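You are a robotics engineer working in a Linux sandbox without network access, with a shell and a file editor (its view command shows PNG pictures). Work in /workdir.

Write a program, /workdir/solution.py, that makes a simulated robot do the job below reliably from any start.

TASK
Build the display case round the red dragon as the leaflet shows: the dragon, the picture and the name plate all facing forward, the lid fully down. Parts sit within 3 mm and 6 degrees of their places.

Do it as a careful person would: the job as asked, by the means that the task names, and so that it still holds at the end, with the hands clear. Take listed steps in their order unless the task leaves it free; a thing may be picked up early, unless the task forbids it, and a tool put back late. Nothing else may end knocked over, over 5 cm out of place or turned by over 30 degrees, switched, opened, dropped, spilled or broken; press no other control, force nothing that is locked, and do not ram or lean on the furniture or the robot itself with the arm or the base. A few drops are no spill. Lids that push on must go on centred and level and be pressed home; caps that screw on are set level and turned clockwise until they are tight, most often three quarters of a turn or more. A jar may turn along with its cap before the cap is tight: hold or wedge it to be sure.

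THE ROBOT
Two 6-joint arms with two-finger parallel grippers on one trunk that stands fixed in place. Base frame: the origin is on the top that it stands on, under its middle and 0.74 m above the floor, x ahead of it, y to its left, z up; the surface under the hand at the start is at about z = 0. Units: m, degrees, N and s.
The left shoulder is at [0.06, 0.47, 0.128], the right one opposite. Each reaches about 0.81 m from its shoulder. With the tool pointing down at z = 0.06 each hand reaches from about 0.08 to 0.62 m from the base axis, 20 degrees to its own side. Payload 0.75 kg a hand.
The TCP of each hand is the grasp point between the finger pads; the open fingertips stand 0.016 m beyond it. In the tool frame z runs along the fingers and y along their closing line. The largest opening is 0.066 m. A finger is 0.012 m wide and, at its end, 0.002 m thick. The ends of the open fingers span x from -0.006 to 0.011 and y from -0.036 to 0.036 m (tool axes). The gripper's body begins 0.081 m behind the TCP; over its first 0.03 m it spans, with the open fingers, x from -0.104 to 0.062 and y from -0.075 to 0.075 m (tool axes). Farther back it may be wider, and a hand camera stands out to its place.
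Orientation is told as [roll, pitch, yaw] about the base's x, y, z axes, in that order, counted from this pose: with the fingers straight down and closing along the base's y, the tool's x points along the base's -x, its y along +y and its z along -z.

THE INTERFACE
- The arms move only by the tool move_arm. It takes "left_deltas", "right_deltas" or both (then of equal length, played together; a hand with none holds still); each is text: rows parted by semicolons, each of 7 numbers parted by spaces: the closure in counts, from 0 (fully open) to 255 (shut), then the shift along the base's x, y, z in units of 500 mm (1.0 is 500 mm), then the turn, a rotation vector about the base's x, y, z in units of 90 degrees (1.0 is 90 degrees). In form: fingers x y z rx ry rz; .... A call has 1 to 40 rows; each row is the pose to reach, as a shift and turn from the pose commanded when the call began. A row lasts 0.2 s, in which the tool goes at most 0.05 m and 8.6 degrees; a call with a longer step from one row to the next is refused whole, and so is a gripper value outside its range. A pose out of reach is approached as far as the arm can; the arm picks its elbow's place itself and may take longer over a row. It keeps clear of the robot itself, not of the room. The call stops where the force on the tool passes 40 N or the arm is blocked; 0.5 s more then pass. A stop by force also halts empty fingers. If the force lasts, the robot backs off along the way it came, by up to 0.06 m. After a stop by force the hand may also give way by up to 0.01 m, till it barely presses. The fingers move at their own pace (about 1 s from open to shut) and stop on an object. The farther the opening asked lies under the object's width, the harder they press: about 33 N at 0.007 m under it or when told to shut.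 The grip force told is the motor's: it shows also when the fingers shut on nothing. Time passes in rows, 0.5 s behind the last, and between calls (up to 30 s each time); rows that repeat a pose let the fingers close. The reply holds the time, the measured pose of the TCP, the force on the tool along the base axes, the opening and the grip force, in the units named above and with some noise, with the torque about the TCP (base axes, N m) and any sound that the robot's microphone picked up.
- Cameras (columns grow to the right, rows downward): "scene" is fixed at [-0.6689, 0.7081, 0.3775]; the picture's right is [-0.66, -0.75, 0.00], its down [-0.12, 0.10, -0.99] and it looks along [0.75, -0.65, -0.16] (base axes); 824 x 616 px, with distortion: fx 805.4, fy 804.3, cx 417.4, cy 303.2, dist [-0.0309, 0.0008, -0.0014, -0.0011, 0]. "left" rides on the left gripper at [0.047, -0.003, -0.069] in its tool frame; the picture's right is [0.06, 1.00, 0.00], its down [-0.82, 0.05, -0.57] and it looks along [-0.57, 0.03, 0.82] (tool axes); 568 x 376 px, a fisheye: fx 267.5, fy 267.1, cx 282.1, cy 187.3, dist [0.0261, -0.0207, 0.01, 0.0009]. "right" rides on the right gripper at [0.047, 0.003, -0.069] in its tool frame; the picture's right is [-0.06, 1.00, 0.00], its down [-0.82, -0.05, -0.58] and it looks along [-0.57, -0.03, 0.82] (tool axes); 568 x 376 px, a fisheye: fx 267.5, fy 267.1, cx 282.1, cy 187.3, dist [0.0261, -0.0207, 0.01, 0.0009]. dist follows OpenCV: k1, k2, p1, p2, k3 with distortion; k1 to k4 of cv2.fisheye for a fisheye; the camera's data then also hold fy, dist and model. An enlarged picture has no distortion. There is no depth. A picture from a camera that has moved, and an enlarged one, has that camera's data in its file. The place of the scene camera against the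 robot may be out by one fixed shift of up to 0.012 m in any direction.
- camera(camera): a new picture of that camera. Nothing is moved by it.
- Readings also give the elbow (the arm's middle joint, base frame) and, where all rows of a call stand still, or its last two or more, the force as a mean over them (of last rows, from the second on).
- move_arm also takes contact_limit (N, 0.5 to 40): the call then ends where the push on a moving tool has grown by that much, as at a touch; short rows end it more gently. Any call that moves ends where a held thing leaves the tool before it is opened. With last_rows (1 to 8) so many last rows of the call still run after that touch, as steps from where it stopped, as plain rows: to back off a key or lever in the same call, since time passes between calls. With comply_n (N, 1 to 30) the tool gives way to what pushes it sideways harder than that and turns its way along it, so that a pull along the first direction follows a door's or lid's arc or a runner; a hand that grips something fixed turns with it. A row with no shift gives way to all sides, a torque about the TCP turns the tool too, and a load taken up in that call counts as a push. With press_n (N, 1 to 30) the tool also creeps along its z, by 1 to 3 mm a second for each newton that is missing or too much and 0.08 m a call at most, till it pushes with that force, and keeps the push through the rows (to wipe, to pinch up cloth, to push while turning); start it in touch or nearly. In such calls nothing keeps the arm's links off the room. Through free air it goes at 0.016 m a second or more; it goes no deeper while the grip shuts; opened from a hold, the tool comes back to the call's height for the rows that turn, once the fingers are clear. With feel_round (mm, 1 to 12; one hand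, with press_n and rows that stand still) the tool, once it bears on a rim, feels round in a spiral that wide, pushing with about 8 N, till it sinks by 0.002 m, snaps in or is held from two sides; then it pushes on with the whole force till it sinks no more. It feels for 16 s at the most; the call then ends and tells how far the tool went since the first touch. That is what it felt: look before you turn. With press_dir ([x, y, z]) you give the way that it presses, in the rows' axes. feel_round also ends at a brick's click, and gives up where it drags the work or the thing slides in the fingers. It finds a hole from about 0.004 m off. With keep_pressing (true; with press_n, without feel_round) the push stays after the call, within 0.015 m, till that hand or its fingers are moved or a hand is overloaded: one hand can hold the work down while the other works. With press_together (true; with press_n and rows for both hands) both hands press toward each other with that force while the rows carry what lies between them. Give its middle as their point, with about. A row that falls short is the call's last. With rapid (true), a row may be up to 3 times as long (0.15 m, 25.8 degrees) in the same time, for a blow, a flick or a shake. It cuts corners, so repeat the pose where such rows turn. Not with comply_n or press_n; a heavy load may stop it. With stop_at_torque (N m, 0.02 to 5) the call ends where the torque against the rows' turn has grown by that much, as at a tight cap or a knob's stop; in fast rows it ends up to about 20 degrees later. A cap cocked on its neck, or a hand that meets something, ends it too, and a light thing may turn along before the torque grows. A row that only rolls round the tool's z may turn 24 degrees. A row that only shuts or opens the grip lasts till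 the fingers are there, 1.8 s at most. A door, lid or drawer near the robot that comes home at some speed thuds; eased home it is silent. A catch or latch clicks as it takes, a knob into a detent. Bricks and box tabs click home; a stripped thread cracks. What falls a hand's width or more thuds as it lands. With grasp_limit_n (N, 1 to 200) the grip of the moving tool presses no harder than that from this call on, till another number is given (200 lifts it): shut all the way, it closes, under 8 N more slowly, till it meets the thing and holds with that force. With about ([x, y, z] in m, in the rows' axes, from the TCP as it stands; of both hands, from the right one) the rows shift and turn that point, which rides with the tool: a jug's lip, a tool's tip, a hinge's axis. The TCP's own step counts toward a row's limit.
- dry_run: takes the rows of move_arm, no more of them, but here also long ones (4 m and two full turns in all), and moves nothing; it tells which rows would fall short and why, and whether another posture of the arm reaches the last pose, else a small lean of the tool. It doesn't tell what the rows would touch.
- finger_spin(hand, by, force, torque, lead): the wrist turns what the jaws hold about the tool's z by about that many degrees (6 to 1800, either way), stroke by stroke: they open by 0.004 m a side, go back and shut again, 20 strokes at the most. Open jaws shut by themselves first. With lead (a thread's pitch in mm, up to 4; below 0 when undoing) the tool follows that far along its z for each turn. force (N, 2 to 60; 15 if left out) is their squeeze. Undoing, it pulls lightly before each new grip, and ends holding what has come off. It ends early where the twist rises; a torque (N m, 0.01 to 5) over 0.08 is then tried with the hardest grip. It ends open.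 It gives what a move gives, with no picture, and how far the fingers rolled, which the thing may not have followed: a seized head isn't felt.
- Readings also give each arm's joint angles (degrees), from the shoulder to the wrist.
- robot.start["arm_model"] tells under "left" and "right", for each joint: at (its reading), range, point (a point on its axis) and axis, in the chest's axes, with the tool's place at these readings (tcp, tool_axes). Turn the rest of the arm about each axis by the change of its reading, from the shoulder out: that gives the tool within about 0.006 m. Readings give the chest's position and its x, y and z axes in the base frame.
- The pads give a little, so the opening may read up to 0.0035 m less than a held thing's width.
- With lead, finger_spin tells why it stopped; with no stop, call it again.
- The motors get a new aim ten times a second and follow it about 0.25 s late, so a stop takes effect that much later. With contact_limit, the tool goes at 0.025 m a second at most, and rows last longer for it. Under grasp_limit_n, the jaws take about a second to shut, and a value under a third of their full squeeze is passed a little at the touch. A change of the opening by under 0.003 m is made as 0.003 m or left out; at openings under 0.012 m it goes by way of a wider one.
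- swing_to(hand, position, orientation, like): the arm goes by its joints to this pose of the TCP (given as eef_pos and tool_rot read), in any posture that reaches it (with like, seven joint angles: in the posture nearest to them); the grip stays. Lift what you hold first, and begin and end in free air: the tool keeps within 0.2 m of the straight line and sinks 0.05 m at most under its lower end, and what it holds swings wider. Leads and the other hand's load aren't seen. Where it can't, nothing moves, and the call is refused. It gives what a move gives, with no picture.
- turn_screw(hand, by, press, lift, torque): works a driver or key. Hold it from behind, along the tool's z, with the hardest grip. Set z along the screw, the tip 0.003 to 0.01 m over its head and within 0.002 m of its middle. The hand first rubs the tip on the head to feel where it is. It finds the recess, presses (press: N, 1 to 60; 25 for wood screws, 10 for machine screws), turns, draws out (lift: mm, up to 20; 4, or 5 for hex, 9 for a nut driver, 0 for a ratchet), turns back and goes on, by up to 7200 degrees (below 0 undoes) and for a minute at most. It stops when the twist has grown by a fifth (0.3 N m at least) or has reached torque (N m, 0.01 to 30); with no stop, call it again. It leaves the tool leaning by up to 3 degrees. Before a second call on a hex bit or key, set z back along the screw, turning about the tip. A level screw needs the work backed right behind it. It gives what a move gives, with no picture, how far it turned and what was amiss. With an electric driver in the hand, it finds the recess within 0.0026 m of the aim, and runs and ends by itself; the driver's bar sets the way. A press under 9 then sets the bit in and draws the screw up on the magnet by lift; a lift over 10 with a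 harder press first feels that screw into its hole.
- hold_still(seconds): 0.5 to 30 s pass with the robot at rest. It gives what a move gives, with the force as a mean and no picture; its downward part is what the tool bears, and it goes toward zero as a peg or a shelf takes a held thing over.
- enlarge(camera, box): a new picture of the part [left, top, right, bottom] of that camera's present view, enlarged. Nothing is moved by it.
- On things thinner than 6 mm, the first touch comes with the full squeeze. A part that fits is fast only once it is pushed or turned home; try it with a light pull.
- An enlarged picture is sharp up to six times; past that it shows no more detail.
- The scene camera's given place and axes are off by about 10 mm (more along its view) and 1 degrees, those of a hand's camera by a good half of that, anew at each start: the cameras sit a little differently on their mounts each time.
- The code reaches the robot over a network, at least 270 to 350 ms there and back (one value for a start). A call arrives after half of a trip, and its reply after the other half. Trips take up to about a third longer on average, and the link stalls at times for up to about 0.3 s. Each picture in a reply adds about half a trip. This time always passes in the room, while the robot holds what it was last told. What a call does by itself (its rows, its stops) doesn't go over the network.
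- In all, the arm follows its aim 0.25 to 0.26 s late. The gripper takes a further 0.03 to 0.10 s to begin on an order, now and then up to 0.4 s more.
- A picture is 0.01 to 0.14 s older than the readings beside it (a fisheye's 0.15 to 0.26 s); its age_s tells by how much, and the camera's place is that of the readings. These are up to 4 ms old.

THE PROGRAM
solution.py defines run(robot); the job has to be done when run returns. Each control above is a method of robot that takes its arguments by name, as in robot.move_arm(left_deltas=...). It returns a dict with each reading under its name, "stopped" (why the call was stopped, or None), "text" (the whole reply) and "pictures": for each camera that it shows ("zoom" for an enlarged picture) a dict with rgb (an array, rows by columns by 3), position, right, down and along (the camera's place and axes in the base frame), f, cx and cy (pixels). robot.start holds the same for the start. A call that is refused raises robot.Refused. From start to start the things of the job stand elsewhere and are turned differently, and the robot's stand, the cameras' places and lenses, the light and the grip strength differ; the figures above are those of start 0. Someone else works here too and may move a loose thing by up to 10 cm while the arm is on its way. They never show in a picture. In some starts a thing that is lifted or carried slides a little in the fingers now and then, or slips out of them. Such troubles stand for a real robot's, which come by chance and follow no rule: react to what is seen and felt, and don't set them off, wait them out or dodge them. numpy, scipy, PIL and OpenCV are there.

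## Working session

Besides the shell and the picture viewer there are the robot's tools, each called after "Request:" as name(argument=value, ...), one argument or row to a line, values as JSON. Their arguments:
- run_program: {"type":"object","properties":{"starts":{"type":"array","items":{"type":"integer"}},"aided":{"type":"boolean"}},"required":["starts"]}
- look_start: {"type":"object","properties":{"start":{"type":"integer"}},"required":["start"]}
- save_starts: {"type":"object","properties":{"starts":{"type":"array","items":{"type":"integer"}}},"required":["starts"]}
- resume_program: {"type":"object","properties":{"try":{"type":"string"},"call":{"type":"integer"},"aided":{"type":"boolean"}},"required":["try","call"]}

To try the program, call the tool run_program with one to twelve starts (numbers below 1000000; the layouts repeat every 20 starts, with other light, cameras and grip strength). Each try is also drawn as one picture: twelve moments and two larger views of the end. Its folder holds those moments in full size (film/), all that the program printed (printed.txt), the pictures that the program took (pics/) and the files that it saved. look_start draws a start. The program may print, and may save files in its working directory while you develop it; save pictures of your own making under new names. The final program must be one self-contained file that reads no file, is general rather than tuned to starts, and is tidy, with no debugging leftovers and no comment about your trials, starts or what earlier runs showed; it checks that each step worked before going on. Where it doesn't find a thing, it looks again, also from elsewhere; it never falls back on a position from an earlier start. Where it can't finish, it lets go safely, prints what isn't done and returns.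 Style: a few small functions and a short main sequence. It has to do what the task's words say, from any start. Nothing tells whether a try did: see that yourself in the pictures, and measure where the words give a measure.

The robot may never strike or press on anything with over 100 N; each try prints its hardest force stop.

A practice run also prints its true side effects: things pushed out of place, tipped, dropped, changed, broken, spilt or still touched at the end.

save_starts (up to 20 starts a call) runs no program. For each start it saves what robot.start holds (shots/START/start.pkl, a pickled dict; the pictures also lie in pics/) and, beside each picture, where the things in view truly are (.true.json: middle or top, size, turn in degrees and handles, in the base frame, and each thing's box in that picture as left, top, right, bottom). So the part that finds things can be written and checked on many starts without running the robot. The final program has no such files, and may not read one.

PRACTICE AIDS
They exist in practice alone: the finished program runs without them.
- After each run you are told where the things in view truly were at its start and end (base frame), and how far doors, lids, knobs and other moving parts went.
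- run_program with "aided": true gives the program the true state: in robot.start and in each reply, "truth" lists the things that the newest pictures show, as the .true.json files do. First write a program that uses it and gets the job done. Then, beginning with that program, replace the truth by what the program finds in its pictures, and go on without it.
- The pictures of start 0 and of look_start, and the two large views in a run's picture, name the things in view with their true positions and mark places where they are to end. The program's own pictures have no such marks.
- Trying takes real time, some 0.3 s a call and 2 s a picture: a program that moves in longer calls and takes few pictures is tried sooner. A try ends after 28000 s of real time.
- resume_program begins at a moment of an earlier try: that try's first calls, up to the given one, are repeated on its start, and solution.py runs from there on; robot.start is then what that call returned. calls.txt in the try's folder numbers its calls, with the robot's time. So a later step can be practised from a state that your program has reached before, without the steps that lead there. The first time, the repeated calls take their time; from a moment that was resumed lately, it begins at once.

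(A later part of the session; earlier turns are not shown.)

```bash
cd /workdir && cat src/a_head.py src/b_world.py src/c_view.py src/d_fit.py
```

```text
"""Build the display case round the red dragon.

The hand cameras locate themselves on the cutting mat's grid, which calibrates each arm as it works.
Poses are 4x4 matrices in the mat's frame: origin on the table under the mat's middle, x away from
the robot, z up. Every part's own frame is upright and faces -x once the part is in its place.
"""
import contextlib
import itertools

import cv2
import numpy as np
from numpy.linalg import inv, norm
from scipy import ndimage, sparse
from scipy.sparse import csgraph
from scipy.spatial import ConvexHull
from scipy.spatial.transform import Rotation

MM = 0.001
DEG = np.pi / 180


class Failed(Exception):
    """A step didn't work."""


# ---------------------------------------------------------------- poses

def rigid(shift=(0, 0, 0), turn=(0, 0, 0)):
    """Poses from shifts and rotation vectors."""
    shift, turn = np.broadcast_arrays(np.asarray(shift, float), np.asarray(turn, float))
    pose = np.zeros(shift.shape[:-1] + (4, 4))
    pose[..., :3, :3] = Rotation.from_rotvec(turn.reshape(-1, 3).copy()).as_matrix().reshape(turn.shape + (3,))
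    pose[..., :3, 3] = shift
    pose[..., 3, 3] = 1
    return pose


def turned(axes, *degrees):
    """A turn about the named axes, the leftmost outermost."""
    return rigid(turn=Rotation.from_euler(axes.upper(), [degrees], degrees=True).as_rotvec()[0])


def raised(pose, height):
    return rigid((0, 0, height)) @ pose


def backed(tool, distance):
    return tool @ rigid((0, 0, -distance))


def offset(pose, origin):
    """Shift and rotation vector that lead from origin to pose."""
    turn = pose[..., :3, :3] @ np.swapaxes(origin[..., :3, :3], -1, -2)
    vector = Rotation.from_matrix(turn.reshape(-1, 3, 3)).as_rotvec().reshape(turn.shape[:-1])
    return np.concatenate([pose[..., :3, 3] - origin[..., :3, 3], vector], -1)


def nudged(pose, step):
    """The pose after a shift and a turn about its own origin."""
    step = np.asarray(step, float)
    moved = rigid(turn=step[..., 3:]) @ pose
    moved[..., :3, 3] = pose[..., :3, 3] + step[..., :3]
    return moved


def strides(start, end, shift, turn):
    """Poses on the straight way from start to end, no farther apart than a shift and a turn."""
    move = offset(end, start)
    count = int(max(norm(move[:3]) / shift, norm(move[3:]) / turn)) + 1
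    return nudged(start, np.linspace(0, move, count + 1)[1:])


def carry(pose, points):
    """Points given in a pose's frame, seen from outside it."""
    return points @ np.swapaxes(pose[..., :3, :3], -1, -2) + pose[..., None, :3, 3]


def unit(vectors):
    return vectors / np.maximum(norm(vectors, axis=-1, keepdims=True), 1e-12)


def tilt(pose):
    """Angle between a pose's z axis and straight up."""
    return np.arccos(np.clip(pose[..., 2, 2], -1, 1))


# ---------------------------------------------------------------- the kit and the robot's bulk

MAT_HALF, MAT_TOP = np.array([140, 290]) * MM, 8 * MM
GRID, BOLD_LINE = 10 * MM, np.array([29.85, 29.77]) * MM
DECK, POST_TOP, CASE_X, GROOVE = 38 * MM, 138 * MM, 10 * MM, 49.5 * MM
DOWN = turned('y', 180)


def block(low, high, frame=np.eye(4), rounding=0):
    """An obstacle: a box between two corners (mm), grown by a rounding."""
    low, high = np.array(low) * MM, np.array(high) * MM
    return inv(frame @ rigid((low + high) / 2)), (high - low) / 2, rounding * MM


GROUND = [block((-2000, -2000, -100), (2000, 2000, 0)), block((-140, -290, -9), (140, 290, 8))]
LEAFLET = block((0, -300, -20), (150, 300, 310), rigid((0.155, 0, 0)) @ turned('y', 25))
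RACKS = [block((-99, 150, 0), (99, 220, 32)), block((-80, -245, 0), (-60, -205, 14))]
PANE_RACKS = rigid([(x * MM, 185 * MM, MAT_TOP) for x in (90, 30, -30, -90)]) @ turned('y', -1)
LOOSE_THINGS = block((-2000, -2000, -200), (2000, 2000, 115))


def robot_blocks(base):
    """The robot's mast and the feet of its arms."""
    mast = base @ rigid((0.008, 0, 0.09)) @ turned('y', -18.3)
    foot = [block((-17, -42, 0), (17, 42, 62), base @ turned('z', angle)) for angle in (0, 45, 90, 135)]
    arms = [block((-130, y, 0), (60, y, 30), base, 100) for y in (-470, 470)]
    return foot + arms + [block((0, 0, 0), (0, 0, 800), mast, 18), block((0, 0, 0), (0, 0, 75), base, 34)]


def hand_balls(gap):
    """Balls (x, y, z, radius) that fill the gripper, in the tool's frame."""
    balls = [(50, 0, -78, 16), (30, 0, -88, 8), (-90, 0, -118, 29), (-55, 0, -122, 24), (-12, 0, -115, 30),
             (0, 0, -150, 36), (0, 0, -195, 38)]
    balls += [(x, y, -88, 15) for x in (-11, 9) for y in range(-64, 65, 16)]
    for z, width, radius in ((14, 6, 2), (9, 8, 3), (2, 11, 4.5), (-7, 14, 6.5), (-17, 18, 8.5),
                             (-29, 22, 10), (-48, 29, 12), (-65, 23, 12)):
        balls += [(x * (width - radius), y * (gap / MM / 2 + radius), z, radius) for x in (-1, 1) for y in (-1, 1)]
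    return np.array(balls) * MM


def clearance(poses, balls, blocks):
    """For each pose, the least distance from the balls that it carries to the blocks."""
    centres = carry(poses, balls[:, :3]).reshape(-1, 3).T.astype(np.float32)
    least = np.full(centres.shape[1], np.inf, np.float32)
    for into, half, rounding in blocks:
        out = abs(np.float32(into[:3, :3]) @ centres + np.float32(into[:3, 3:])) - np.float32(half[:, None])
        least = np.minimum(least, np.sqrt((np.maximum(out, 0) ** 2).sum(0)) + np.minimum(out.max(0), 0) - rounding)
    return (least.reshape(*poses.shape[:-2], len(balls)) - balls[:, 3]).min(-1)


# ---------------------------------------------------------------- pictures

NEAR_VIEW, WIDE_VIEW = (142, 0, 426, 188), (71, 0, 497, 282)
# Margins by which the logarithms of red, green and blue pass for a colour; brass pales where it glares.
COLOURS = {
    'dark': lambda r, g, b: [(4.2 - np.maximum(r, g)) / 2],
    'red': lambda r, g, b: [(r - g - 0.7 * (g - b) - 0.5) / 0.7],
    'white': lambda r, g, b: [(0.3 - r + b) / 0.3, (0.2 - g + r) / 0.4, (g - 4.2) / 0.8],
    'brass': lambda r, g, b: [(g - b - 0.8 * np.maximum(r - g, 0)) / np.clip(1.6 * (5.67 - g), 0.2, 0.6) - 0.8],
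    'wood': lambda r, g, b: [(r - g - 0.03) / 0.4, (0.9 - r + g) / 0.3, (g - 2.8) / 0.5],
    'grey': lambda r, g, b: [(0.2 - abs(g - r)) / 0.3],
}


def camera_pose(picture):
    axes = np.array([picture['right'], picture['down'], picture['along']]).T
    return rigid(picture['position'], Rotation.from_matrix(axes).as_rotvec())


class View:
    """An undistorted picture and the pose of its camera."""

    def __init__(self, picture, pose, hiders=()):
        self.hiders, self.likenesses = list(hiders), {}
        self.rgb = picture['rgb'].astype(np.float32)
        self.log = np.log(cv2.GaussianBlur(self.rgb, (0, 0), 1.0) + 6)
        self.focal, self.centre = picture['f'], np.array([picture['cx'], picture['cy']])
        self.pose = pose

    def project(self, points):
        local = (points - self.pose[:3, 3]) @ self.pose[:3, :3]
        return self.centre + self.focal * local[..., :2] / np.maximum(local[..., 2:], 5 * MM)

    def rays(self, pixels):
        """Lines of sight in the camera's frame."""
        flat = (pixels - self.centre) / self.focal
        return np.concatenate([flat, np.ones_like(flat[..., :1])], -1)

    def on_level(self, pixels, height):
        rays = self.rays(pixels) @ self.pose[:3, :3].T
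        return self.pose[:3, 3] + rays * (height - self.pose[2, 3]) / np.minimum(rays[..., 2:], -1e-3)

    def shows(self, pixels, border=2):
        return ((pixels >= border) & (pixels < np.array(self.rgb.shape[1::-1]) - 1 - border)).all(-1)

    def likeness(self, colour):
        """How much each pixel looks like a colour, from 0 to 1."""
        if colour not in self.likenesses:
            margins = COLOURS[colour](*np.moveaxis(self.log, -1, 0))
            self.likenesses[colour] = np.clip(0.5 + np.min(margins, axis=0), 0, 1)
        return self.likenesses[colour]

    def teal(self):
        red, green, blue = np.moveaxis(self.log, -1, 0)
        return (green - red > 0.18) & (blue - red > 0.1) & (abs(blue - green) < 0.3)


def sample(image, pixels):
    """Interpolated values at a 2-D array of pixels."""
    return cv2.remap(image, pixels.astype(np.float32), None, cv2.INTER_LINEAR, borderMode=cv2.BORDER_REPLICATE)


def grid_marks(view):
    """Points on the mat's lines: their rays, the mat axis that each one fixes, and their contrast."""
    mat = cv2.morphologyEx(view.teal().astype(np.uint8), cv2.MORPH_CLOSE, np.ones((5, 5)))
    mat = cv2.erode(mat, np.ones((9, 9)), borderValue=0) > 0
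    if mat.sum() < 4000:
        raise Failed('the mat is not in view')
    grey = cv2.GaussianBlur(np.log(view.rgb @ np.float32([0.5, 0.35, 0.15]) + 10), (0, 0), 1.3)
    gy, gx = np.gradient(grey)
    (gxy, gxx), gyy = np.gradient(gx), np.gradient(gy, axis=0)
    spread = np.hypot((gxx - gyy) / 2, gxy)
    ridge = np.maximum(spread - (gxx + gyy) / 2, 1e-6)
    angle = np.arctan2(*(cv2.GaussianBlur(part * ridge, (0, 0), 2) for part in (-2 * gxy, gyy - gxx))) / 2
    across = np.stack([np.cos(angle), np.sin(angle)], -1)
    crest = (gx * across[..., 0] + gy * across[..., 1]) / ridge
    found = mat & (abs(crest) < 0.55) & (ridge > 1.5 * np.median(spread[mat])) & (spread > 0.3 * ridge)
    pixels = np.argwhere(found)[:, ::-1] + crest[found, None] * across[found]
    spots = view.on_level(pixels, MAT_TOP)
    run = abs(view.on_level(pixels + across[found] @ [[0, 1], [-1, 0]], MAT_TOP) - spots)[:, :2]
    good = (run.min(1) < 0.45 * run.max(1)) & (unit(spots - view.pose[:3, 3])[:, 2] < -0.4)
    axis = run.argmin(1)[good]
    if np.bincount(axis, minlength=2).min() < 100:
        raise Failed('too few of the mat\'s lines are in view')
    return view.rays(pixels[good]), axis, ridge[found][good]


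def search_grid(guess, rays, axis, weight, doubt):
    """The camera pose near the guess, up to whole squares, that makes the marks most periodic."""
    height = guess[2, 3] - MAT_TOP
    scales = height + np.arange(-0.2 * doubt, 0.2 * doubt, 1.5 * MM)
    shears = np.arange(-1.5 * doubt * height, 1.5 * doubt * height, 1.5 * MM)
    groups = [group[::len(group) // 500 + 1] for group in (np.flatnonzero(axis == k) for k in (0, 1))]
    best, pose = 0, guess
    for lean in itertools.product(np.arange(-doubt, doubt + 1e-6, 1.25 * DEG), repeat=2):
        leaning, waves = nudged(guess, (0, 0, 0, *lean, 0)), []
        for k, group in enumerate(groups):
            sight = rays[group] @ leaning[:3, :3].T
            phase = 2j * np.pi / GRID * sight[:, :2] / sight[:, 2:]
            share = weight[group] / weight[group].sum()
            waves.append(np.exp(np.outer(scales, phase[:, k])) * share
                         @ np.exp(np.outer(phase[:, 1 - k], shears * (2 * k - 1))))
        power = abs(waves[0]) + abs(waves[1])
        if power.max() > best:
            best, (i, j) = power.max(), np.unravel_index(power.argmax(), power.shape)
            pose = rigid(turn=(0, 0, np.arctan2(shears[j], scales[i]))) @ leaning
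            pose[:2, 3] = np.angle([wave[i, j] for wave in waves]) * GRID / (2 * np.pi)
            pose[2, 3] = np.hypot(scales[i], shears[j]) + MAT_TOP
    return pose


def locate_camera(view, doubt):
    """The camera's pose from the mat's grid, and the root of its information matrix."""
    rays, axis, contrast = grid_marks(view)
    weight = np.minimum(contrast / np.percentile(contrast, 80), 1) ** 2
    pose = search_grid(view.pose, rays, axis, weight, doubt)
    for scale in np.array([2, 2, 1.5, 1, 1, 0.7, 0.5, 0.4, 0.3, 0.3]) * MM:
        sight, height = rays @ pose[:3, :3].T, pose[2, 3] - MAT_TOP
        slope = -sight[np.arange(len(axis)), axis] / sight[:, 2]
        place = (pose[axis, 3] + height * slope) / GRID
        miss = (place - place.round()) * GRID
        by_shift = np.eye(3)[axis] + np.outer(slope, (0, 0, 1))
        jacobian = np.hstack([by_shift, np.cross(sight, by_shift) * -height / sight[:, 2:]])
        weighted = jacobian.T * weight * unit(sight)[:, 2] ** 2 / (1 + (miss / scale) ** 2) ** 2
        pose = nudged(pose, -np.linalg.solve(weighted @ jacobian, weighted @ miss))
    on_line = abs(miss) < 0.8 * MM
    for k in (0, 1):
        mine = on_line & (axis == k)
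        line = place[mine].round().astype(int) % 5
        boldness = np.bincount(line, contrast[mine], 5) / (np.bincount(line, minlength=5) + 5)
        if weight[mine].sum() < 0.7 * weight[axis == k].sum() or boldness.max() < 1.2 * np.sort(boldness)[-2]:
            raise Failed('the mat\'s grid is unclear')
        pose[k, 3] += BOLD_LINE[k] - GRID * boldness.argmax()
        pose[k, 3] += 5 * GRID * np.round((view.pose[k, 3] - pose[k, 3]) / (5 * GRID))
    return pose, np.linalg.cholesky(weighted @ jacobian).T / (2 * MM)


def mat_middle(view):
    """Where the mat's outline best covers the teal in a view."""
    cell = 4 * MM
    x, y = np.meshgrid(np.arange(-0.5, 0.5, cell), np.arange(-0.8, 0.8, cell), indexing='ij')
    spots = np.stack([x + view.pose[0, 3], y + view.pose[1, 3], np.full_like(x, MAT_TOP)], -1)
    pixels = view.project(spots)
    table = (view.log[..., 0] - view.log[..., 2] > 0.15) & (view.rgb[..., 0] > 90)
    votes = sample(view.teal() - np.float32(0.5) * table, pixels) * view.shows(pixels)
    cover = ndimage.uniform_filter(votes, (2 * MAT_HALF / cell).round().astype(int), mode='constant')
    if cover.max() < 0.1:
        raise Failed('the mat is not in view')
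    return spots.reshape(-1, 3)[cover.argmax()] * (1, 1, 0)


# ---------------------------------------------------------------- fitting shapes to pictures

class Shape:
    """Convex solids, each a colour and its corners (mm), with marks along their edges."""

    def __init__(self, solids, spacing, tolerance=0.25):
        self.colours, self.tolerance = [colour for colour, _ in solids], tolerance * MM
        self.hulls = [ConvexHull(np.array(corners) * MM) for _, corners in solids]
        marks, owners = [], []
        for index, hull in enumerate(self.hulls):
            for (face, k), other in np.ndenumerate(hull.neighbors):
                normals = hull.equations[[face, other], :3]
                if other > face and normals[0] @ normals[1] < 0.9995:
                    start, end = hull.points[np.delete(hull.simplices[face], k)]
                    count = int(norm(end - start) / (spacing * MM)) + 1
                    marks += [(start + (end - start) * (i + 0.5) / count, end - start, *normals) for i in range(count)]
                    owners += [index] * count
        self.marks, self.owners = np.swapaxes(marks, 0, 1), np.array(owners)
        faceted = np.array([len(hull.vertices) < 70 for hull in self.hulls])[owners]
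        self.creases = faceted & ((self.marks[2] * self.marks[3]).sum(-1) < 0.75)

    def hides(self, eye, points):
        """Which points lie behind the shape as seen from the eye, all in the shape's frame."""
        hidden = np.zeros(len(points), bool)
        for hull in self.hulls:
            at_eye, at_points = (spot @ hull.equations[:, :3].T + hull.equations[:, 3] + 1e-5 for spot in (eye, points))
            cross = at_eye / (at_eye - at_points + 1e-12)
            enters = at_eye > at_points
            hidden |= np.where(enters, cross, 0).max(1) < np.where(enters, 1, cross).min(1)
        return hidden

    def edges(self, view, pose, creases, hiders):
        """The visible marks: their places, the directions across their edges (outward), their solids."""
        points, tangents, *normals = self.marks
        eye = view.pose[None, :3, 3]
        local_eye = carry(inv(pose), eye)[0]
        sight = unit(points - local_eye)
        facing = -(normals * sight).sum(-1)
        seen = facing[0] * facing[1] < 0
        if creases:
            seen |= (facing.min(0) > 0.1) & self.creases
        seen = np.flatnonzero(seen & view.shows(view.project(carry(pose, points)), 4))
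        for shape, place in [(self, pose), *hiders]:
            seen = seen[~shape.hides(carry(inv(place), eye)[0], carry(inv(place) @ pose, points[seen]))]
        across = unit(np.cross(sight[seen], tangents[seen]))
        across *= np.sign(((normals[0] + normals[1])[seen] * across).sum(-1, keepdims=True))
        return carry(pose, points[seen]), across @ pose[:3, :3].T, self.owners[seen]


def edge_candidates(view, shape, pose, reach, hiders):
    """For each visible mark: how a small move shifts it, and the offsets and strengths of nearby edges.

    A wide search looks for where the solid's colour ends, a close one for any change of colour.
    """
    close = reach < 1.3 * MM
    points, across, owners = shape.edges(view, pose, close, hiders + view.hiders)
    if not len(points):
        return np.zeros((0, 6)), np.zeros((0, 3)), np.zeros((0, 3))
    pixels = view.project(points)
    along = unit(view.project(points + 1e-4 * np.cross(across, points - view.pose[:3, 3])) - pixels)
    normal = (view.project(points + 1e-5 * across) - pixels) / 1e-5
    normal -= along * (along * normal).sum(1, keepdims=True)
    density = norm(normal, axis=1, keepdims=True)
    steps = np.arange(-int(reach * np.median(density)) - 4, int(reach * np.median(density)) + 5)
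    lines = pixels[:, None] + steps[:, None] * unit(normal)[:, None]
    if close:
        profile = sum(sample(view.rgb, lines + side * along[:, None]) for side in (-3, -1.5, 0, 1.5, 3)) / 5
        slope = norm(ndimage.gaussian_filter1d(profile, 0.9, 1, 1, mode='nearest'), axis=-1)
        slope /= 0.1 * profile.mean((1, 2))[:, None] + 2
    else:
        profiles = {colour: sample(view.likeness(colour), lines) for colour in set(shape.colours)}
        profile = np.array([profiles[shape.colours[owner]][k] for k, owner in enumerate(owners)])
        slope = -ndimage.gaussian_filter1d(profile, 2, 1, 1, mode='nearest') / 0.08
    before, middle, after = slope[:, :-2], slope[:, 1:-1], slope[:, 2:]
    strength = np.maximum(middle, 0) ** 2 * (middle > before) * (middle >= after)
    place = steps[1:-1] + np.clip((after - before) / np.maximum(4 * middle - 2 * before - 2 * after, 1e-6), -1, 1)
    best = np.argsort(-strength, axis=1)[:, :3]
    place, strength = (np.take_along_axis(values, best, 1) for values in (place, strength))
    return np.hstack([across, np.cross(points - pose[:3, 3], across)]), place / density, strength / (1 + strength)


def fit(shape, guess, views, reaches, doubt, hiders=()):
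    """The pose near the guess at which the shape's edges match the views, and the share that do.

    Reaches (mm) are the search widths, round by round; doubt is the guess's covariance.
    """
    pose, stiffness = guess, inv(doubt)
    for reach in np.array(reaches) * MM:
        found = [edge_candidates(view, shape, pose, reach, list(hiders)) for view in views]
        slopes, places, strengths = (np.vstack(values) for values in zip(*found))
        step, away = np.zeros(6), offset(pose, guess)
        for width in reach * np.array([0.6, 0.45, 0.35, 0.25, 0.2, 0.2]):
            weights = strengths * np.exp(-0.5 * ((places - (slopes @ step)[:, None]) / width) ** 2)
            weights /= weights.sum(1, keepdims=True) + 0.2
            pull = stiffness * (2 * width) ** 2
            step = np.linalg.solve(slopes.T * weights.sum(1) @ slopes + pull,
                                   slopes.T @ (weights * places).sum(1) - pull @ away)
        pose = nudged(pose, step)
    misses = (places - (slopes @ step)[:, None]) / shape.tolerance
    hits = (np.minimum(3 * strengths, 1) * np.exp(-0.5 * misses ** 2)).max(1)
    return pose, hits.sum() / (len(hits) + 8)


def best_fit(shape, guesses, *rest):
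    return max((fit(shape, guess, *rest) for guess in guesses), key=lambda found: found[1])


def spread(shift, turn, frame=np.eye(4)):
    """A pose's covariance from its doubts (mm, degrees) along a frame's axes."""
    scales = np.r_[np.broadcast_to(shift, 3) * MM, np.broadcast_to(turn, 3) * DEG]
    root = np.kron(np.eye(2), frame[:3, :3]) * scales
    return root @ root.T


def cuboid(xs, ys, zs):
    return np.array(list(itertools.product(xs, ys, zs)))


def lathe(profile, sides=16):
    """Corners of a solid of revolution with this profile of (radius, height)."""
    angles = np.arange(sides) * 2 * np.pi / sides
    return np.array([(radius * np.sin(a), radius * np.cos(a), z) for radius, z in profile for a in angles])


def egg(middle, radii):
    return lathe([(np.sin(a), np.cos(a)) for a in np.linspace(0, np.pi, 9)], 10) * radii + middle


def finger_pair(solids, gap):
    return Shape([('dark', np.add(corners, (0, gap / MM / 2, 0)) * (1, side, 1))
                  for corners in solids for side in (1, -1)], 1 if len(solids) == 1 else 50)


FINGERTIP = [[(x, y, 15.5) for x in (8.4, -1.5) for y in (-0.1, 2)] + [(15.2, 16.2, -18), (-21.5, 5.45, -40)]]
FINGER_BULK = [[(x, y, 16.3) for x in (9.2, -2.3) for y in (-0.7, 3)]
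               + [(x, y, -30) for x in (18.5, -19) for y in (3.8, 22.5)],
               [(x, y, -15) for x in (15, -12) for y in (3, 16)]
               + [(x, y, z) for x in (22, -30) for y, z in ((4, -35), (36, -28), (44, -45), (5, -70), (44, -70))]]
```

```bash
cd /workdir && cat src/e_arm.py src/f_plan.py
```

```text
# ---------------------------------------------------------------- the arms

JOINTS = [0, 1, 3, 4, 5, 6]
FRICTION = np.array([0.22, 0.55, 0.5, 0.07, 0.14, 0.28]) * DEG
SAG = np.array([0, 3.2, 1.7, 7, 3, 0]) * DEG
FULL_GAP, LET_GO = 66 * MM, 12 * MM


class Chain:
    """Kinematics of one arm in the robot's base frame; joint angles may be stacked."""

    def __init__(self, model, chest):
        self.points = np.array(model['point'])[JOINTS] + chest
        self.axes = unit(np.array(model['axis'])[JOINTS])
        self.limits = np.radians(model['range'])[JOINTS]
        self.tool = rigid(np.add(model['tcp'], chest),
                          Rotation.from_matrix(np.transpose(model['tool_axes'])).as_rotvec())
        links = self.links(-np.radians(model['at'])[JOINTS])
        self.points = carry(links, self.points[:, None])[:, 0]
        self.axes = np.einsum('nij,nj->ni', links[:, :3, :3], self.axes)
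        self.tool = links[-1] @ self.tool

    def links(self, angles):
        moves = rigid(self.points, angles[..., None] * self.axes) @ rigid(-self.points)
        for k in range(1, 6):
            moves[..., k, :, :] = moves[..., k - 1, :, :] @ moves[..., k, :, :]
        return moves

    def forward(self, angles):
        return self.links(angles)[..., -1, :, :] @ self.tool

    def levers(self, angles):
        """The lever arm of the hand's weight about each joint."""
        links = self.links(angles)
        weight = carry(links[..., -1, :, :] @ self.tool, np.array([[0, 0, -0.12]]))
        axes = np.einsum('...nij,nj->...ni', links[..., :3, :3], self.axes)
        return np.cross(weight - carry(links, self.points[:, None])[..., 0, :], axes)[..., 2]

    def inverse(self, poses):
        """Joint angles, elbow up; a pose out of reach gets an elbow angle beyond its limit."""
        def angle(k, old, new):
            axis = self.axes[k]
            return np.arctan2(np.cross(old, new) @ axis, (old * new).sum(-1) - (old @ axis) * (new @ axis))

        def wrist_now():
            return carry(self.links(angles)[..., 2, :, :], self.points[4:5])[..., 0, :] - self.points[1]

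        moves = poses @ inv(self.tool)
        wrist = carry(moves, self.points[4:5])[..., 0, :] - self.points[1]
        upper, fore = self.points[2] - self.points[1], self.points[4] - self.points[2]
        cosine = ((wrist ** 2).sum(-1) - upper @ upper - fore @ fore) / (2 * norm(upper) * norm(fore))
        angles = np.zeros(poses.shape[:-2] + (6,))
        angles[..., 2] = np.arccos(np.clip(cosine, -1, 1)) - angle(2, upper, fore)
        ahead = np.cross(self.axes[1], (0, 0, 1))
        in_plane = ahead * norm(wrist[..., :2], axis=-1, keepdims=True) + wrist * (0, 0, 1)
        angles[..., 1] = angle(1, wrist_now(), in_plane)
        angles[..., 0] = angle(0, ahead, wrist)
        rest = (inv(self.links(angles)[..., 2, :, :]) @ moves)[..., :3, :3]
        roll = self.axes[3] * np.sign(self.axes[3] @ self.axes[5])
        angles[..., 4] = np.arccos(np.clip(rest @ self.axes[5] @ roll, -1, 1))
        angles[..., 3] = angle(3, np.cross(self.axes[4], self.axes[5]), rest @ self.axes[5])
        rest = (inv(self.links(angles)[..., 4, :, :]) @ moves)[..., :3, :3]
        angles[..., 5] = angle(5, self.axes[4], rest @ self.axes[4])
        return angles

    def slack(self, angles):
        """How far the joints are from their limits, a straight elbow and a straight wrist."""
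        low = np.maximum(self.limits[:, 0], np.radians([-175, -104, 30, -120, 12, -175]))
        return np.minimum(angles - low, self.limits[:, 1] - angles).min(-1) - 3 * DEG


class Calibration:
    """Where a hand truly is: errors of the base, the joints' zeros, their flex and the gripper's seat."""
    SPREAD = np.r_[[30 * MM] * 3, [1 * DEG] * 3, [3 * DEG] * 6, [1.5 * DEG] * 6, [0.7 * MM] * 3, [0.3 * DEG] * 3]

    def __init__(self, chain):
        self.chain, self.base, self.errors, self.fixes = chain, np.eye(4), np.zeros(24), []

    def ends(self, errors):
        return self.base @ rigid(errors[:3], errors[3:6]), rigid(errors[18:21], errors[21:])

    def tool(self, angles, errors=None):
        errors = self.errors if errors is None else errors
        stand, seat = self.ends(errors)
        return stand @ self.chain.forward(angles + errors[6:12] + errors[12:18] * self.chain.levers(angles)) @ seat

    def angles(self, poses):
        stand, seat = self.ends(self.errors)
        bent = self.chain.inverse(inv(stand) @ poses @ inv(seat))
        return bent - self.errors[6:12] - self.errors[12:18] * self.chain.levers(bent - self.errors[6:12])

    def add(self, angles, eye, camera, information):
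        """Refit to one more located camera pose; fixes from like postures count most."""
        self.fixes.append((angles, camera, inv(information.T @ information)))
        postures, cameras, spreads = map(np.array, zip(*self.fixes))
        distance = 0.1 + np.minimum(norm(postures - angles, axis=1) * 3, 1)
        distance[:-1] += 0.2
        spreads = spreads + distance[:, None, None] ** 2 * np.diag(np.repeat([0.4 * MM, 0.1 * DEG], 3) ** 2)
        whiten = inv(np.linalg.cholesky(spreads))

        def misfit(errors):
            miss = offset(self.tool(postures, errors) @ eye, cameras)
            return np.r_[(whiten @ miss[..., None]).ravel(), errors / self.SPREAD]

        for _ in range(3):
            now = misfit(self.errors)
            slopes = np.array([misfit(self.errors + step) - now for step in np.eye(24) * 1e-5]).T / 1e-5
            self.errors = self.errors - np.linalg.lstsq(slopes, now, rcond=None)[0]


class Hand:
    """One arm with its gripper and camera, steered by true poses in the mat's frame."""

    def __init__(self, robot, side):
        self.robot, self.side = robot, side
        self.chain = Chain(robot.start['arm_model'][side], np.array(robot.start['chest position']))
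        self.read(robot.start)
        at_start = self.chain.forward(np.radians(robot.start['arm_model'][side]['at'])[JOINTS])
        self.model = Calibration(self.chain)
        self.lens = robot.start['pictures'][side]
        self.eye = self.told_eye = inv(at_start) @ camera_pose(self.lens)
        self.opening, self.load, self.grip, self.hold = FULL_GAP, None, None, None
        self.forget_command()

    def read(self, reply):
        told = turned('zyx', *reply[self.side + '_tool_rot'][::-1]) @ DOWN
        told[:3, 3] = reply[self.side + '_eef_pos']
        self.angles = self.chain.inverse(told)
        self.gap = reply[self.side + '_finger_gap']

    def forget_command(self):
        self.drift, self.target = np.zeros(6), self.angles
        self.command = self.aim(self.angles)

    def aim(self, angles):
        """The pose to command so that the soft, sticking joints come to rest at these angles."""
        return self.chain.forward(angles + FRICTION * self.drift - SAG * self.chain.levers(angles))

    @property
    def pose(self):
        return self.model.tool(self.angles)

    @property
    def aimed(self):
        return self.model.tool(self.target)

    @property
    def shoulder(self):
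        return carry(self.model.base, self.chain.points)[1]

    def balls(self):
        own = hand_balls(max(self.gap, self.opening))
        return own if self.load is None else np.vstack([own, self.load.balls(self.hold)])

    def call(self, control, **arguments):
        try:
            return getattr(self.robot, control)(**arguments)
        except self.robot.Refused as refusal:
            raise Failed(f'{control} was refused: {refusal}') from refusal

    def send(self, aims, **options):
        closure = 255 * (1 - self.opening / FULL_GAP)
        for some in np.split(np.array(aims), range(40, len(aims), 40)):
            rows = offset(some, self.command) / np.repeat([0.5, 90 * DEG], 3)
            text = '; '.join(' '.join([f'{closure:.0f}'] + [f'{value:.6f}' for value in row]) for row in rows)
            reply = self.call('move_arm', **{self.side + '_deltas': text}, **options)
            self.read(reply)
            self.command = some[-1]
            if reply['stopped']:
                self.forget_command()
                raise Failed(f'the {self.side} arm was stopped: {reply["stopped"]}')

    def play(self, path):
        """Move through joint angles, one row each; gives the miss at the end. A hindered arm goes back."""
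        start, aims = self.pose, [self.command]
        for angles in path:
            self.drift, self.target = np.clip(self.drift + (angles - self.target) / (0.05 * DEG), -1, 1), angles
            aims.extend(strides(aims[-1], self.aim(angles), 49 * MM, 8.4 * DEG))
        self.send(aims[1:])
        miss = offset(self.pose, self.aimed)
        if norm(miss[:3]) > 20 * MM:
            self.send(aims[::-1])
            self.target = self.angles
            if norm((self.pose - start)[:3, 3]) > 8 * MM:
                self.forget_command()
            raise Failed(f'the {self.side} arm fell short')
        return miss

    def fly(self, path):
        """Move through free air; a wide miss there is an error of the command, and is made up for from then on."""
        miss = self.play(path)
        if norm(miss[:3]) > 7 * MM:
            self.command = nudged(self.command, 0.7 * miss)

    def fingers(self, opening, force=200):
        self.opening = opening
        self.send([self.command], grasp_limit_n=force)

    def between(self, start, end, step):
        """Joint angles from start to end, in steps that move the tool no farther than given."""
        shares = np.linspace(0, 1, 9)[:, None]
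        poses = self.chain.forward(start + shares * (end - start))
        moves = offset(poses[1:], poses[:-1]) * 8
        count = int(max(norm(moves[:, :3], axis=1).max() / step, norm(moves[:, 3:], axis=1).max() / (6.5 * DEG))) + 1
        return list(np.linspace(start, end, count + 1)[1:])

    def slide(self, goal):
        """Move along a straight line; gives the miss at the end."""
        path = self.model.angles(strides(self.aimed, goal, 8 * MM, 6 * DEG))
        if self.chain.slack(path).min() < -2.5 * DEG:
            raise Failed(f'the {self.side} arm cannot reach that far')
        return self.play(path)

    def approach(self, goal, lead):
        """Come to a goal close by as from a lead pose, with every joint moving, so that its friction is known."""
        end = self.model.angles(goal)
        heading = end - self.model.angles(lead)
        start = end - np.sign(heading) * np.maximum(abs(heading), 0.15 * DEG + 0.8 * FRICTION)
        return self.play([*self.between(self.target, start, 15 * MM), *np.linspace(start, end, 4)])

    def settle(self, goal, lead, tolerance):
        """Come to a goal, making up for each miss, until it is within a slowly growing tolerance (mm).

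        A hand that stays too high in spite of that bears on something, and is pressed no further.
        """
        high = 0
        for attempt in range(6):
            self.approach(nudged(goal, offset(lead, goal) / 3), lead)
            miss = self.slide(goal)
            if miss[2] > 0.85 * high > 2 * MM:
                return
            high = miss[2]
            self.command = nudged(self.command, miss * min(0.45 + norm(miss[:3]) / (10 * MM), 0.8))
            if norm(miss[:3] / MM / tolerance) < 1.25 ** attempt:
                return

    def stir(self):
        """Aim round a small circle; the arm is so soft that a load which bears on something is only nudged."""
        angles = np.arange(0, 361, 60) * DEG
        shifts = np.vstack([np.c_[np.cos(angles), np.sin(angles), 0 * angles], (0, 0, 0)]) * 3.7 * MM
        self.play(self.model.angles(rigid(shifts) @ self.aimed))

    def look(self, box=NEAR_VIEW):
        picture = self.call('enlarge', camera=self.side, box=[int(edge) for edge in box])['pictures']['zoom']
        self.angles = self.chain.inverse(camera_pose(picture) @ inv(self.told_eye))
        return View(picture, self.pose @ self.eye, [(finger_pair(FINGER_BULK, self.gap), self.pose)])

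    def look_at(self, point, radius):
        """An enlarged view of a ball round a point."""
        x, y, z = carry(inv(self.pose @ self.eye), point[None])[0]
        middle = unit(np.array([x, y])) * np.arctan2(np.hypot(x, y), z) * self.lens['f']
        half = np.clip(self.lens['f'] * radius / norm((x, y, z)), 45, 140) * np.array([1, 0.66])
        middle = np.clip(middle + (self.lens['cx'], self.lens['cy']), half, self.lens['rgb'].shape[1::-1] - half)
        return self.look((*(middle - half), *(middle + half)))

    def fix(self, box=NEAR_VIEW):
        """Look, and calibrate on the mat's grid if it shows; from low down, a big jump means miscounted lines."""
        view, doubt = self.look(box), (2.5 if len(self.model.fixes) > 2 else 8.75) * DEG
        with contextlib.suppress(Failed, np.linalg.LinAlgError):
            camera, information = locate_camera(view, doubt)
            if view.pose[2, 3] > 150 * MM or norm((camera - view.pose)[:3, 3]) < 5 * MM:
                self.model.add(self.angles, self.eye, camera, information)
                view.pose = self.pose @ self.eye
        return view


# ---------------------------------------------------------------- getting about

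class Bench:
    """Both hands and what is known of the plinth and the parts."""

    def __init__(self, robot, plinth, parts):
        self.hands, self.plinth, self.parts = [Hand(robot, 'left'), Hand(robot, 'right')], plinth, parts

    def known(self, *without):
        return [thing for thing in (self.plinth, *self.parts) if thing.pose is not None and thing not in without]

    def ground(self):
        return GROUND + ([] if self.plinth.pose is None else [block(*self.plinth.box, self.plinth.pose)])

    def blocks(self, hand, without=None):
        """What stands on the ground."""
        return sum((thing.blocks() for thing in self.known(without)), [LEAFLET, *RACKS, *robot_blocks(hand.model.base)])

    def hiders(self, *without):
        return [(thing.shape, thing.pose) for thing in self.known(*without) if thing.colour]

    def other(self, hand):
        return self.hands[hand is self.hands[0]]


def detours(hand, start, goal, level):
    """A lattice of poses round the joints' straight way: along it, toward the shoulder and upward."""
    spine = hand.model.tool(np.array([start] + hand.between(start, hand.model.angles(goal), 20 * MM)))
    if level:
        ups = unit(np.linspace(spine[0, 2, :3], spine[-1, 2, :3], len(spine)))
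        ups = np.einsum('nij,nj->ni', spine[:, :3, :3], ups)
        turn = unit(np.cross(ups, (0, 0, 1))) * np.arccos(np.clip(ups[:, 2:], -1, 1))
        spine = nudged(spine, np.hstack([0 * turn, turn]))
    inward = unit((hand.shoulder - spine[:, :3, 3]) * (1, 1, 0))[:, None, None]
    shifts = inward * np.arange(-3, 9)[:, None, None] + np.outer(np.arange(-1, 11), (0, 0, 1))
    return rigid(20 * MM * shifts) @ spine[:, None, None], (0, 3, 1), (len(spine) - 1, 3, 1)


def cheapest_way(angles, toll, first, last):
    """The joint angles along the cheapest way through a lattice with a toll on each node, if any."""
    nodes = np.pad(np.arange(toll.size).reshape(toll.shape), 1, 'edge')
    onward = np.lib.stride_tricks.sliding_window_view(nodes, (3, 3, 3)).ravel()
    here, onward = np.unique([np.arange(toll.size).repeat(27), onward], axis=1)
    first, last = (np.ravel_multi_index(node, toll.shape) for node in (first, last))
    angles, toll = angles.reshape(-1, 6), toll.ravel()
    length = norm(angles[onward] - angles[here], axis=1) + 1e-4
    price = length * (toll[here] + toll[onward])
    usable = np.isfinite(price) & (length < 30 * DEG)
    graph = sparse.csr_matrix((price[usable], (here[usable], onward[usable])), (toll.size, toll.size))
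    before, way = csgraph.dijkstra(graph, indices=first, return_predecessors=True)[1], [last]
    while before[way[-1]] >= 0:
        way.append(before[way[-1]])
    return angles[way[::-1]] if way[-1] == first else None


def free_way(bench, hand, start, goal, balls, load=None):
    """Joint angles that bring a hand's balls from start to a pose without touching anything, if any."""
    blocks = bench.ground() + bench.blocks(hand, load)
    poses, first, last = detours(hand, start, goal, load is not None)
    ends = np.array([poses[first], poses[last]])
    end_room = clearance(ends, balls, blocks)

    def spare(poses, margin):
        away = norm(poses[..., None, :2, 3] - ends[:, :2, 3], axis=-1)
        room = clearance(poses, balls, blocks)
        return np.where(room > np.minimum((end_room - 3 * MM + 0.1 * away).min(-1), margin), room, -np.inf)

    angles = hand.model.angles(poses)
    reachable = hand.chain.slack(angles) > -2 * DEG
    reachable[first] = True
    toll, poses = np.full(reachable.shape, np.inf), poses[reachable]
    low = np.clip(-clearance(poses, balls, [LOOSE_THINGS]) / (30 * MM), 0, 2)
    toll[reachable] = 1 + low + (np.minimum(spare(poses, 8 * MM) - 30 * MM, 0) / (7 * MM)) ** 2
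    way = cheapest_way(angles, toll, first, last)
    if way is not None and np.isfinite(spare(hand.model.tool(np.linspace(way[:-1], way[1:], 4)), 4 * MM)).all():
        return [step for a, b in zip(way, way[1:]) for step in hand.between(a, b, 38 * MM)]
    return None


def travel(bench, hand, goal):
    way = free_way(bench, hand, hand.angles, goal, hand.balls(), hand.load)
    if way is None:
        raise Failed(f'the {hand.side} arm has no free way')
    hand.fly(way)


def park(bench, hand):
    """Move a hand out to its own side."""
    goal = hand.model.tool(np.radians([5, -22, 102, 0, 100, 5]))
    if norm(goal[:3, 3] - hand.pose[:3, 3]) > 30 * MM:
        travel(bench, hand, goal)


def find_fingers(hand, views):
    """Find the camera's true place on the gripper from the fingertips in its pictures."""
    for view in views:
        view.pose, view.hiders = np.eye(4), []
    guesses = inv(hand.told_eye) @ rigid([(-0.7 * z * MM, y * MM, z * MM) for y in (-4, 4) for z in (-9, 0, 9)])
    tool, match = best_fit(finger_pair(FINGERTIP, hand.gap), guesses, views,
                           (14, 8, 4, 2, 1.2, 0.8, 0.5, 0.4), spread(5, 0.6))
    if match < 0.5:
        raise Failed('the fingertips are unclear')
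    hand.eye = inv(tool)


def calibrate(hand):
    """Tie a hand's fingers to its camera and its camera to the mat, from high above the table."""
    inward = 1 if hand.side == 'right' else -1
    views = [hand.look(), hand.look(WIDE_VIEW)]
    for x, y in ((0.27, 0.17), (0.33, 0.2), (0.2, 0.15), (0.28, 0.32)):
        above = hand.chain.inverse(rigid((x, -inward * y, 0.26)) @ DOWN)
        hand.play(hand.between(hand.angles, above, 35 * MM))
        try:
            whole, near = hand.look((0, 0, *hand.lens['rgb'].shape[1::-1])), hand.look()
            views += [near, hand.look(WIDE_VIEW)]
            whole.pose, information = locate_camera(near, 8.75 * DEG)
            camera = rigid(-np.round(mat_middle(whole) / (5 * GRID)) * 5 * GRID) @ whole.pose
            find_fingers(hand, views)
        except Failed:
            continue
        hand.model.base = rigid((camera - hand.pose @ hand.eye)[:3, 3] * (1, 1, 0))
        hand.model.add(hand.angles, hand.eye, camera, information)
        return
    raise Failed(f'the {hand.side} camera could not be calibrated')


def view_from(bench, hand, point, distance, slant=0, bearing=None):
    """Put the hand's camera at about this distance from a point, off the vertical by slant (degrees)."""
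    eye = hand.eye
    sight = unit(eye[:3, :3] @ (0, -0.62, 1))
    grid = np.array(list(itertools.product((1, 1.15, 1.35), (slant, slant + 12, abs(slant - 12), slant + 25),
                                           range(0, 360, 20), range(0, 360, 20))), float)
    scale, lean, side, yaw = grid.T
    flat = np.stack([-np.sin(side * DEG), np.cos(side * DEG), 0 * side], -1)
    poses = rigid(point, flat * lean[:, None] * DEG) @ rigid(turn=np.outer(yaw * DEG, (0, 0, 1))) @ DOWN
    poses = poses @ rigid(-eye[:3, 3] - np.outer(distance * scale, sight))
    angles = hand.model.angles(poses)
    cost = 3 * scale + abs(lean - slant) / 15 + 0.4 * norm(angles - hand.angles, axis=1)
    if bearing is not None:
        cost += 3 * (1 - np.cos((side - bearing) * DEG))
    usable = np.flatnonzero(hand.chain.slack(angles) > 2 * DEG)
    usable = usable[clearance(poses[usable], hand.balls(), [LOOSE_THINGS]) > -15 * MM]
    usable = usable[clearance(poses[usable], hand.balls(), bench.blocks(hand)) > 20 * MM]
    for k in usable[np.argsort(cost[usable])][:60:6]:
        way = free_way(bench, hand, hand.angles, poses[k], hand.balls())
        if way is not None:
            hand.fly(way)
            return hand.fix()
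    raise Failed(f'the {hand.side} camera cannot look there')
```

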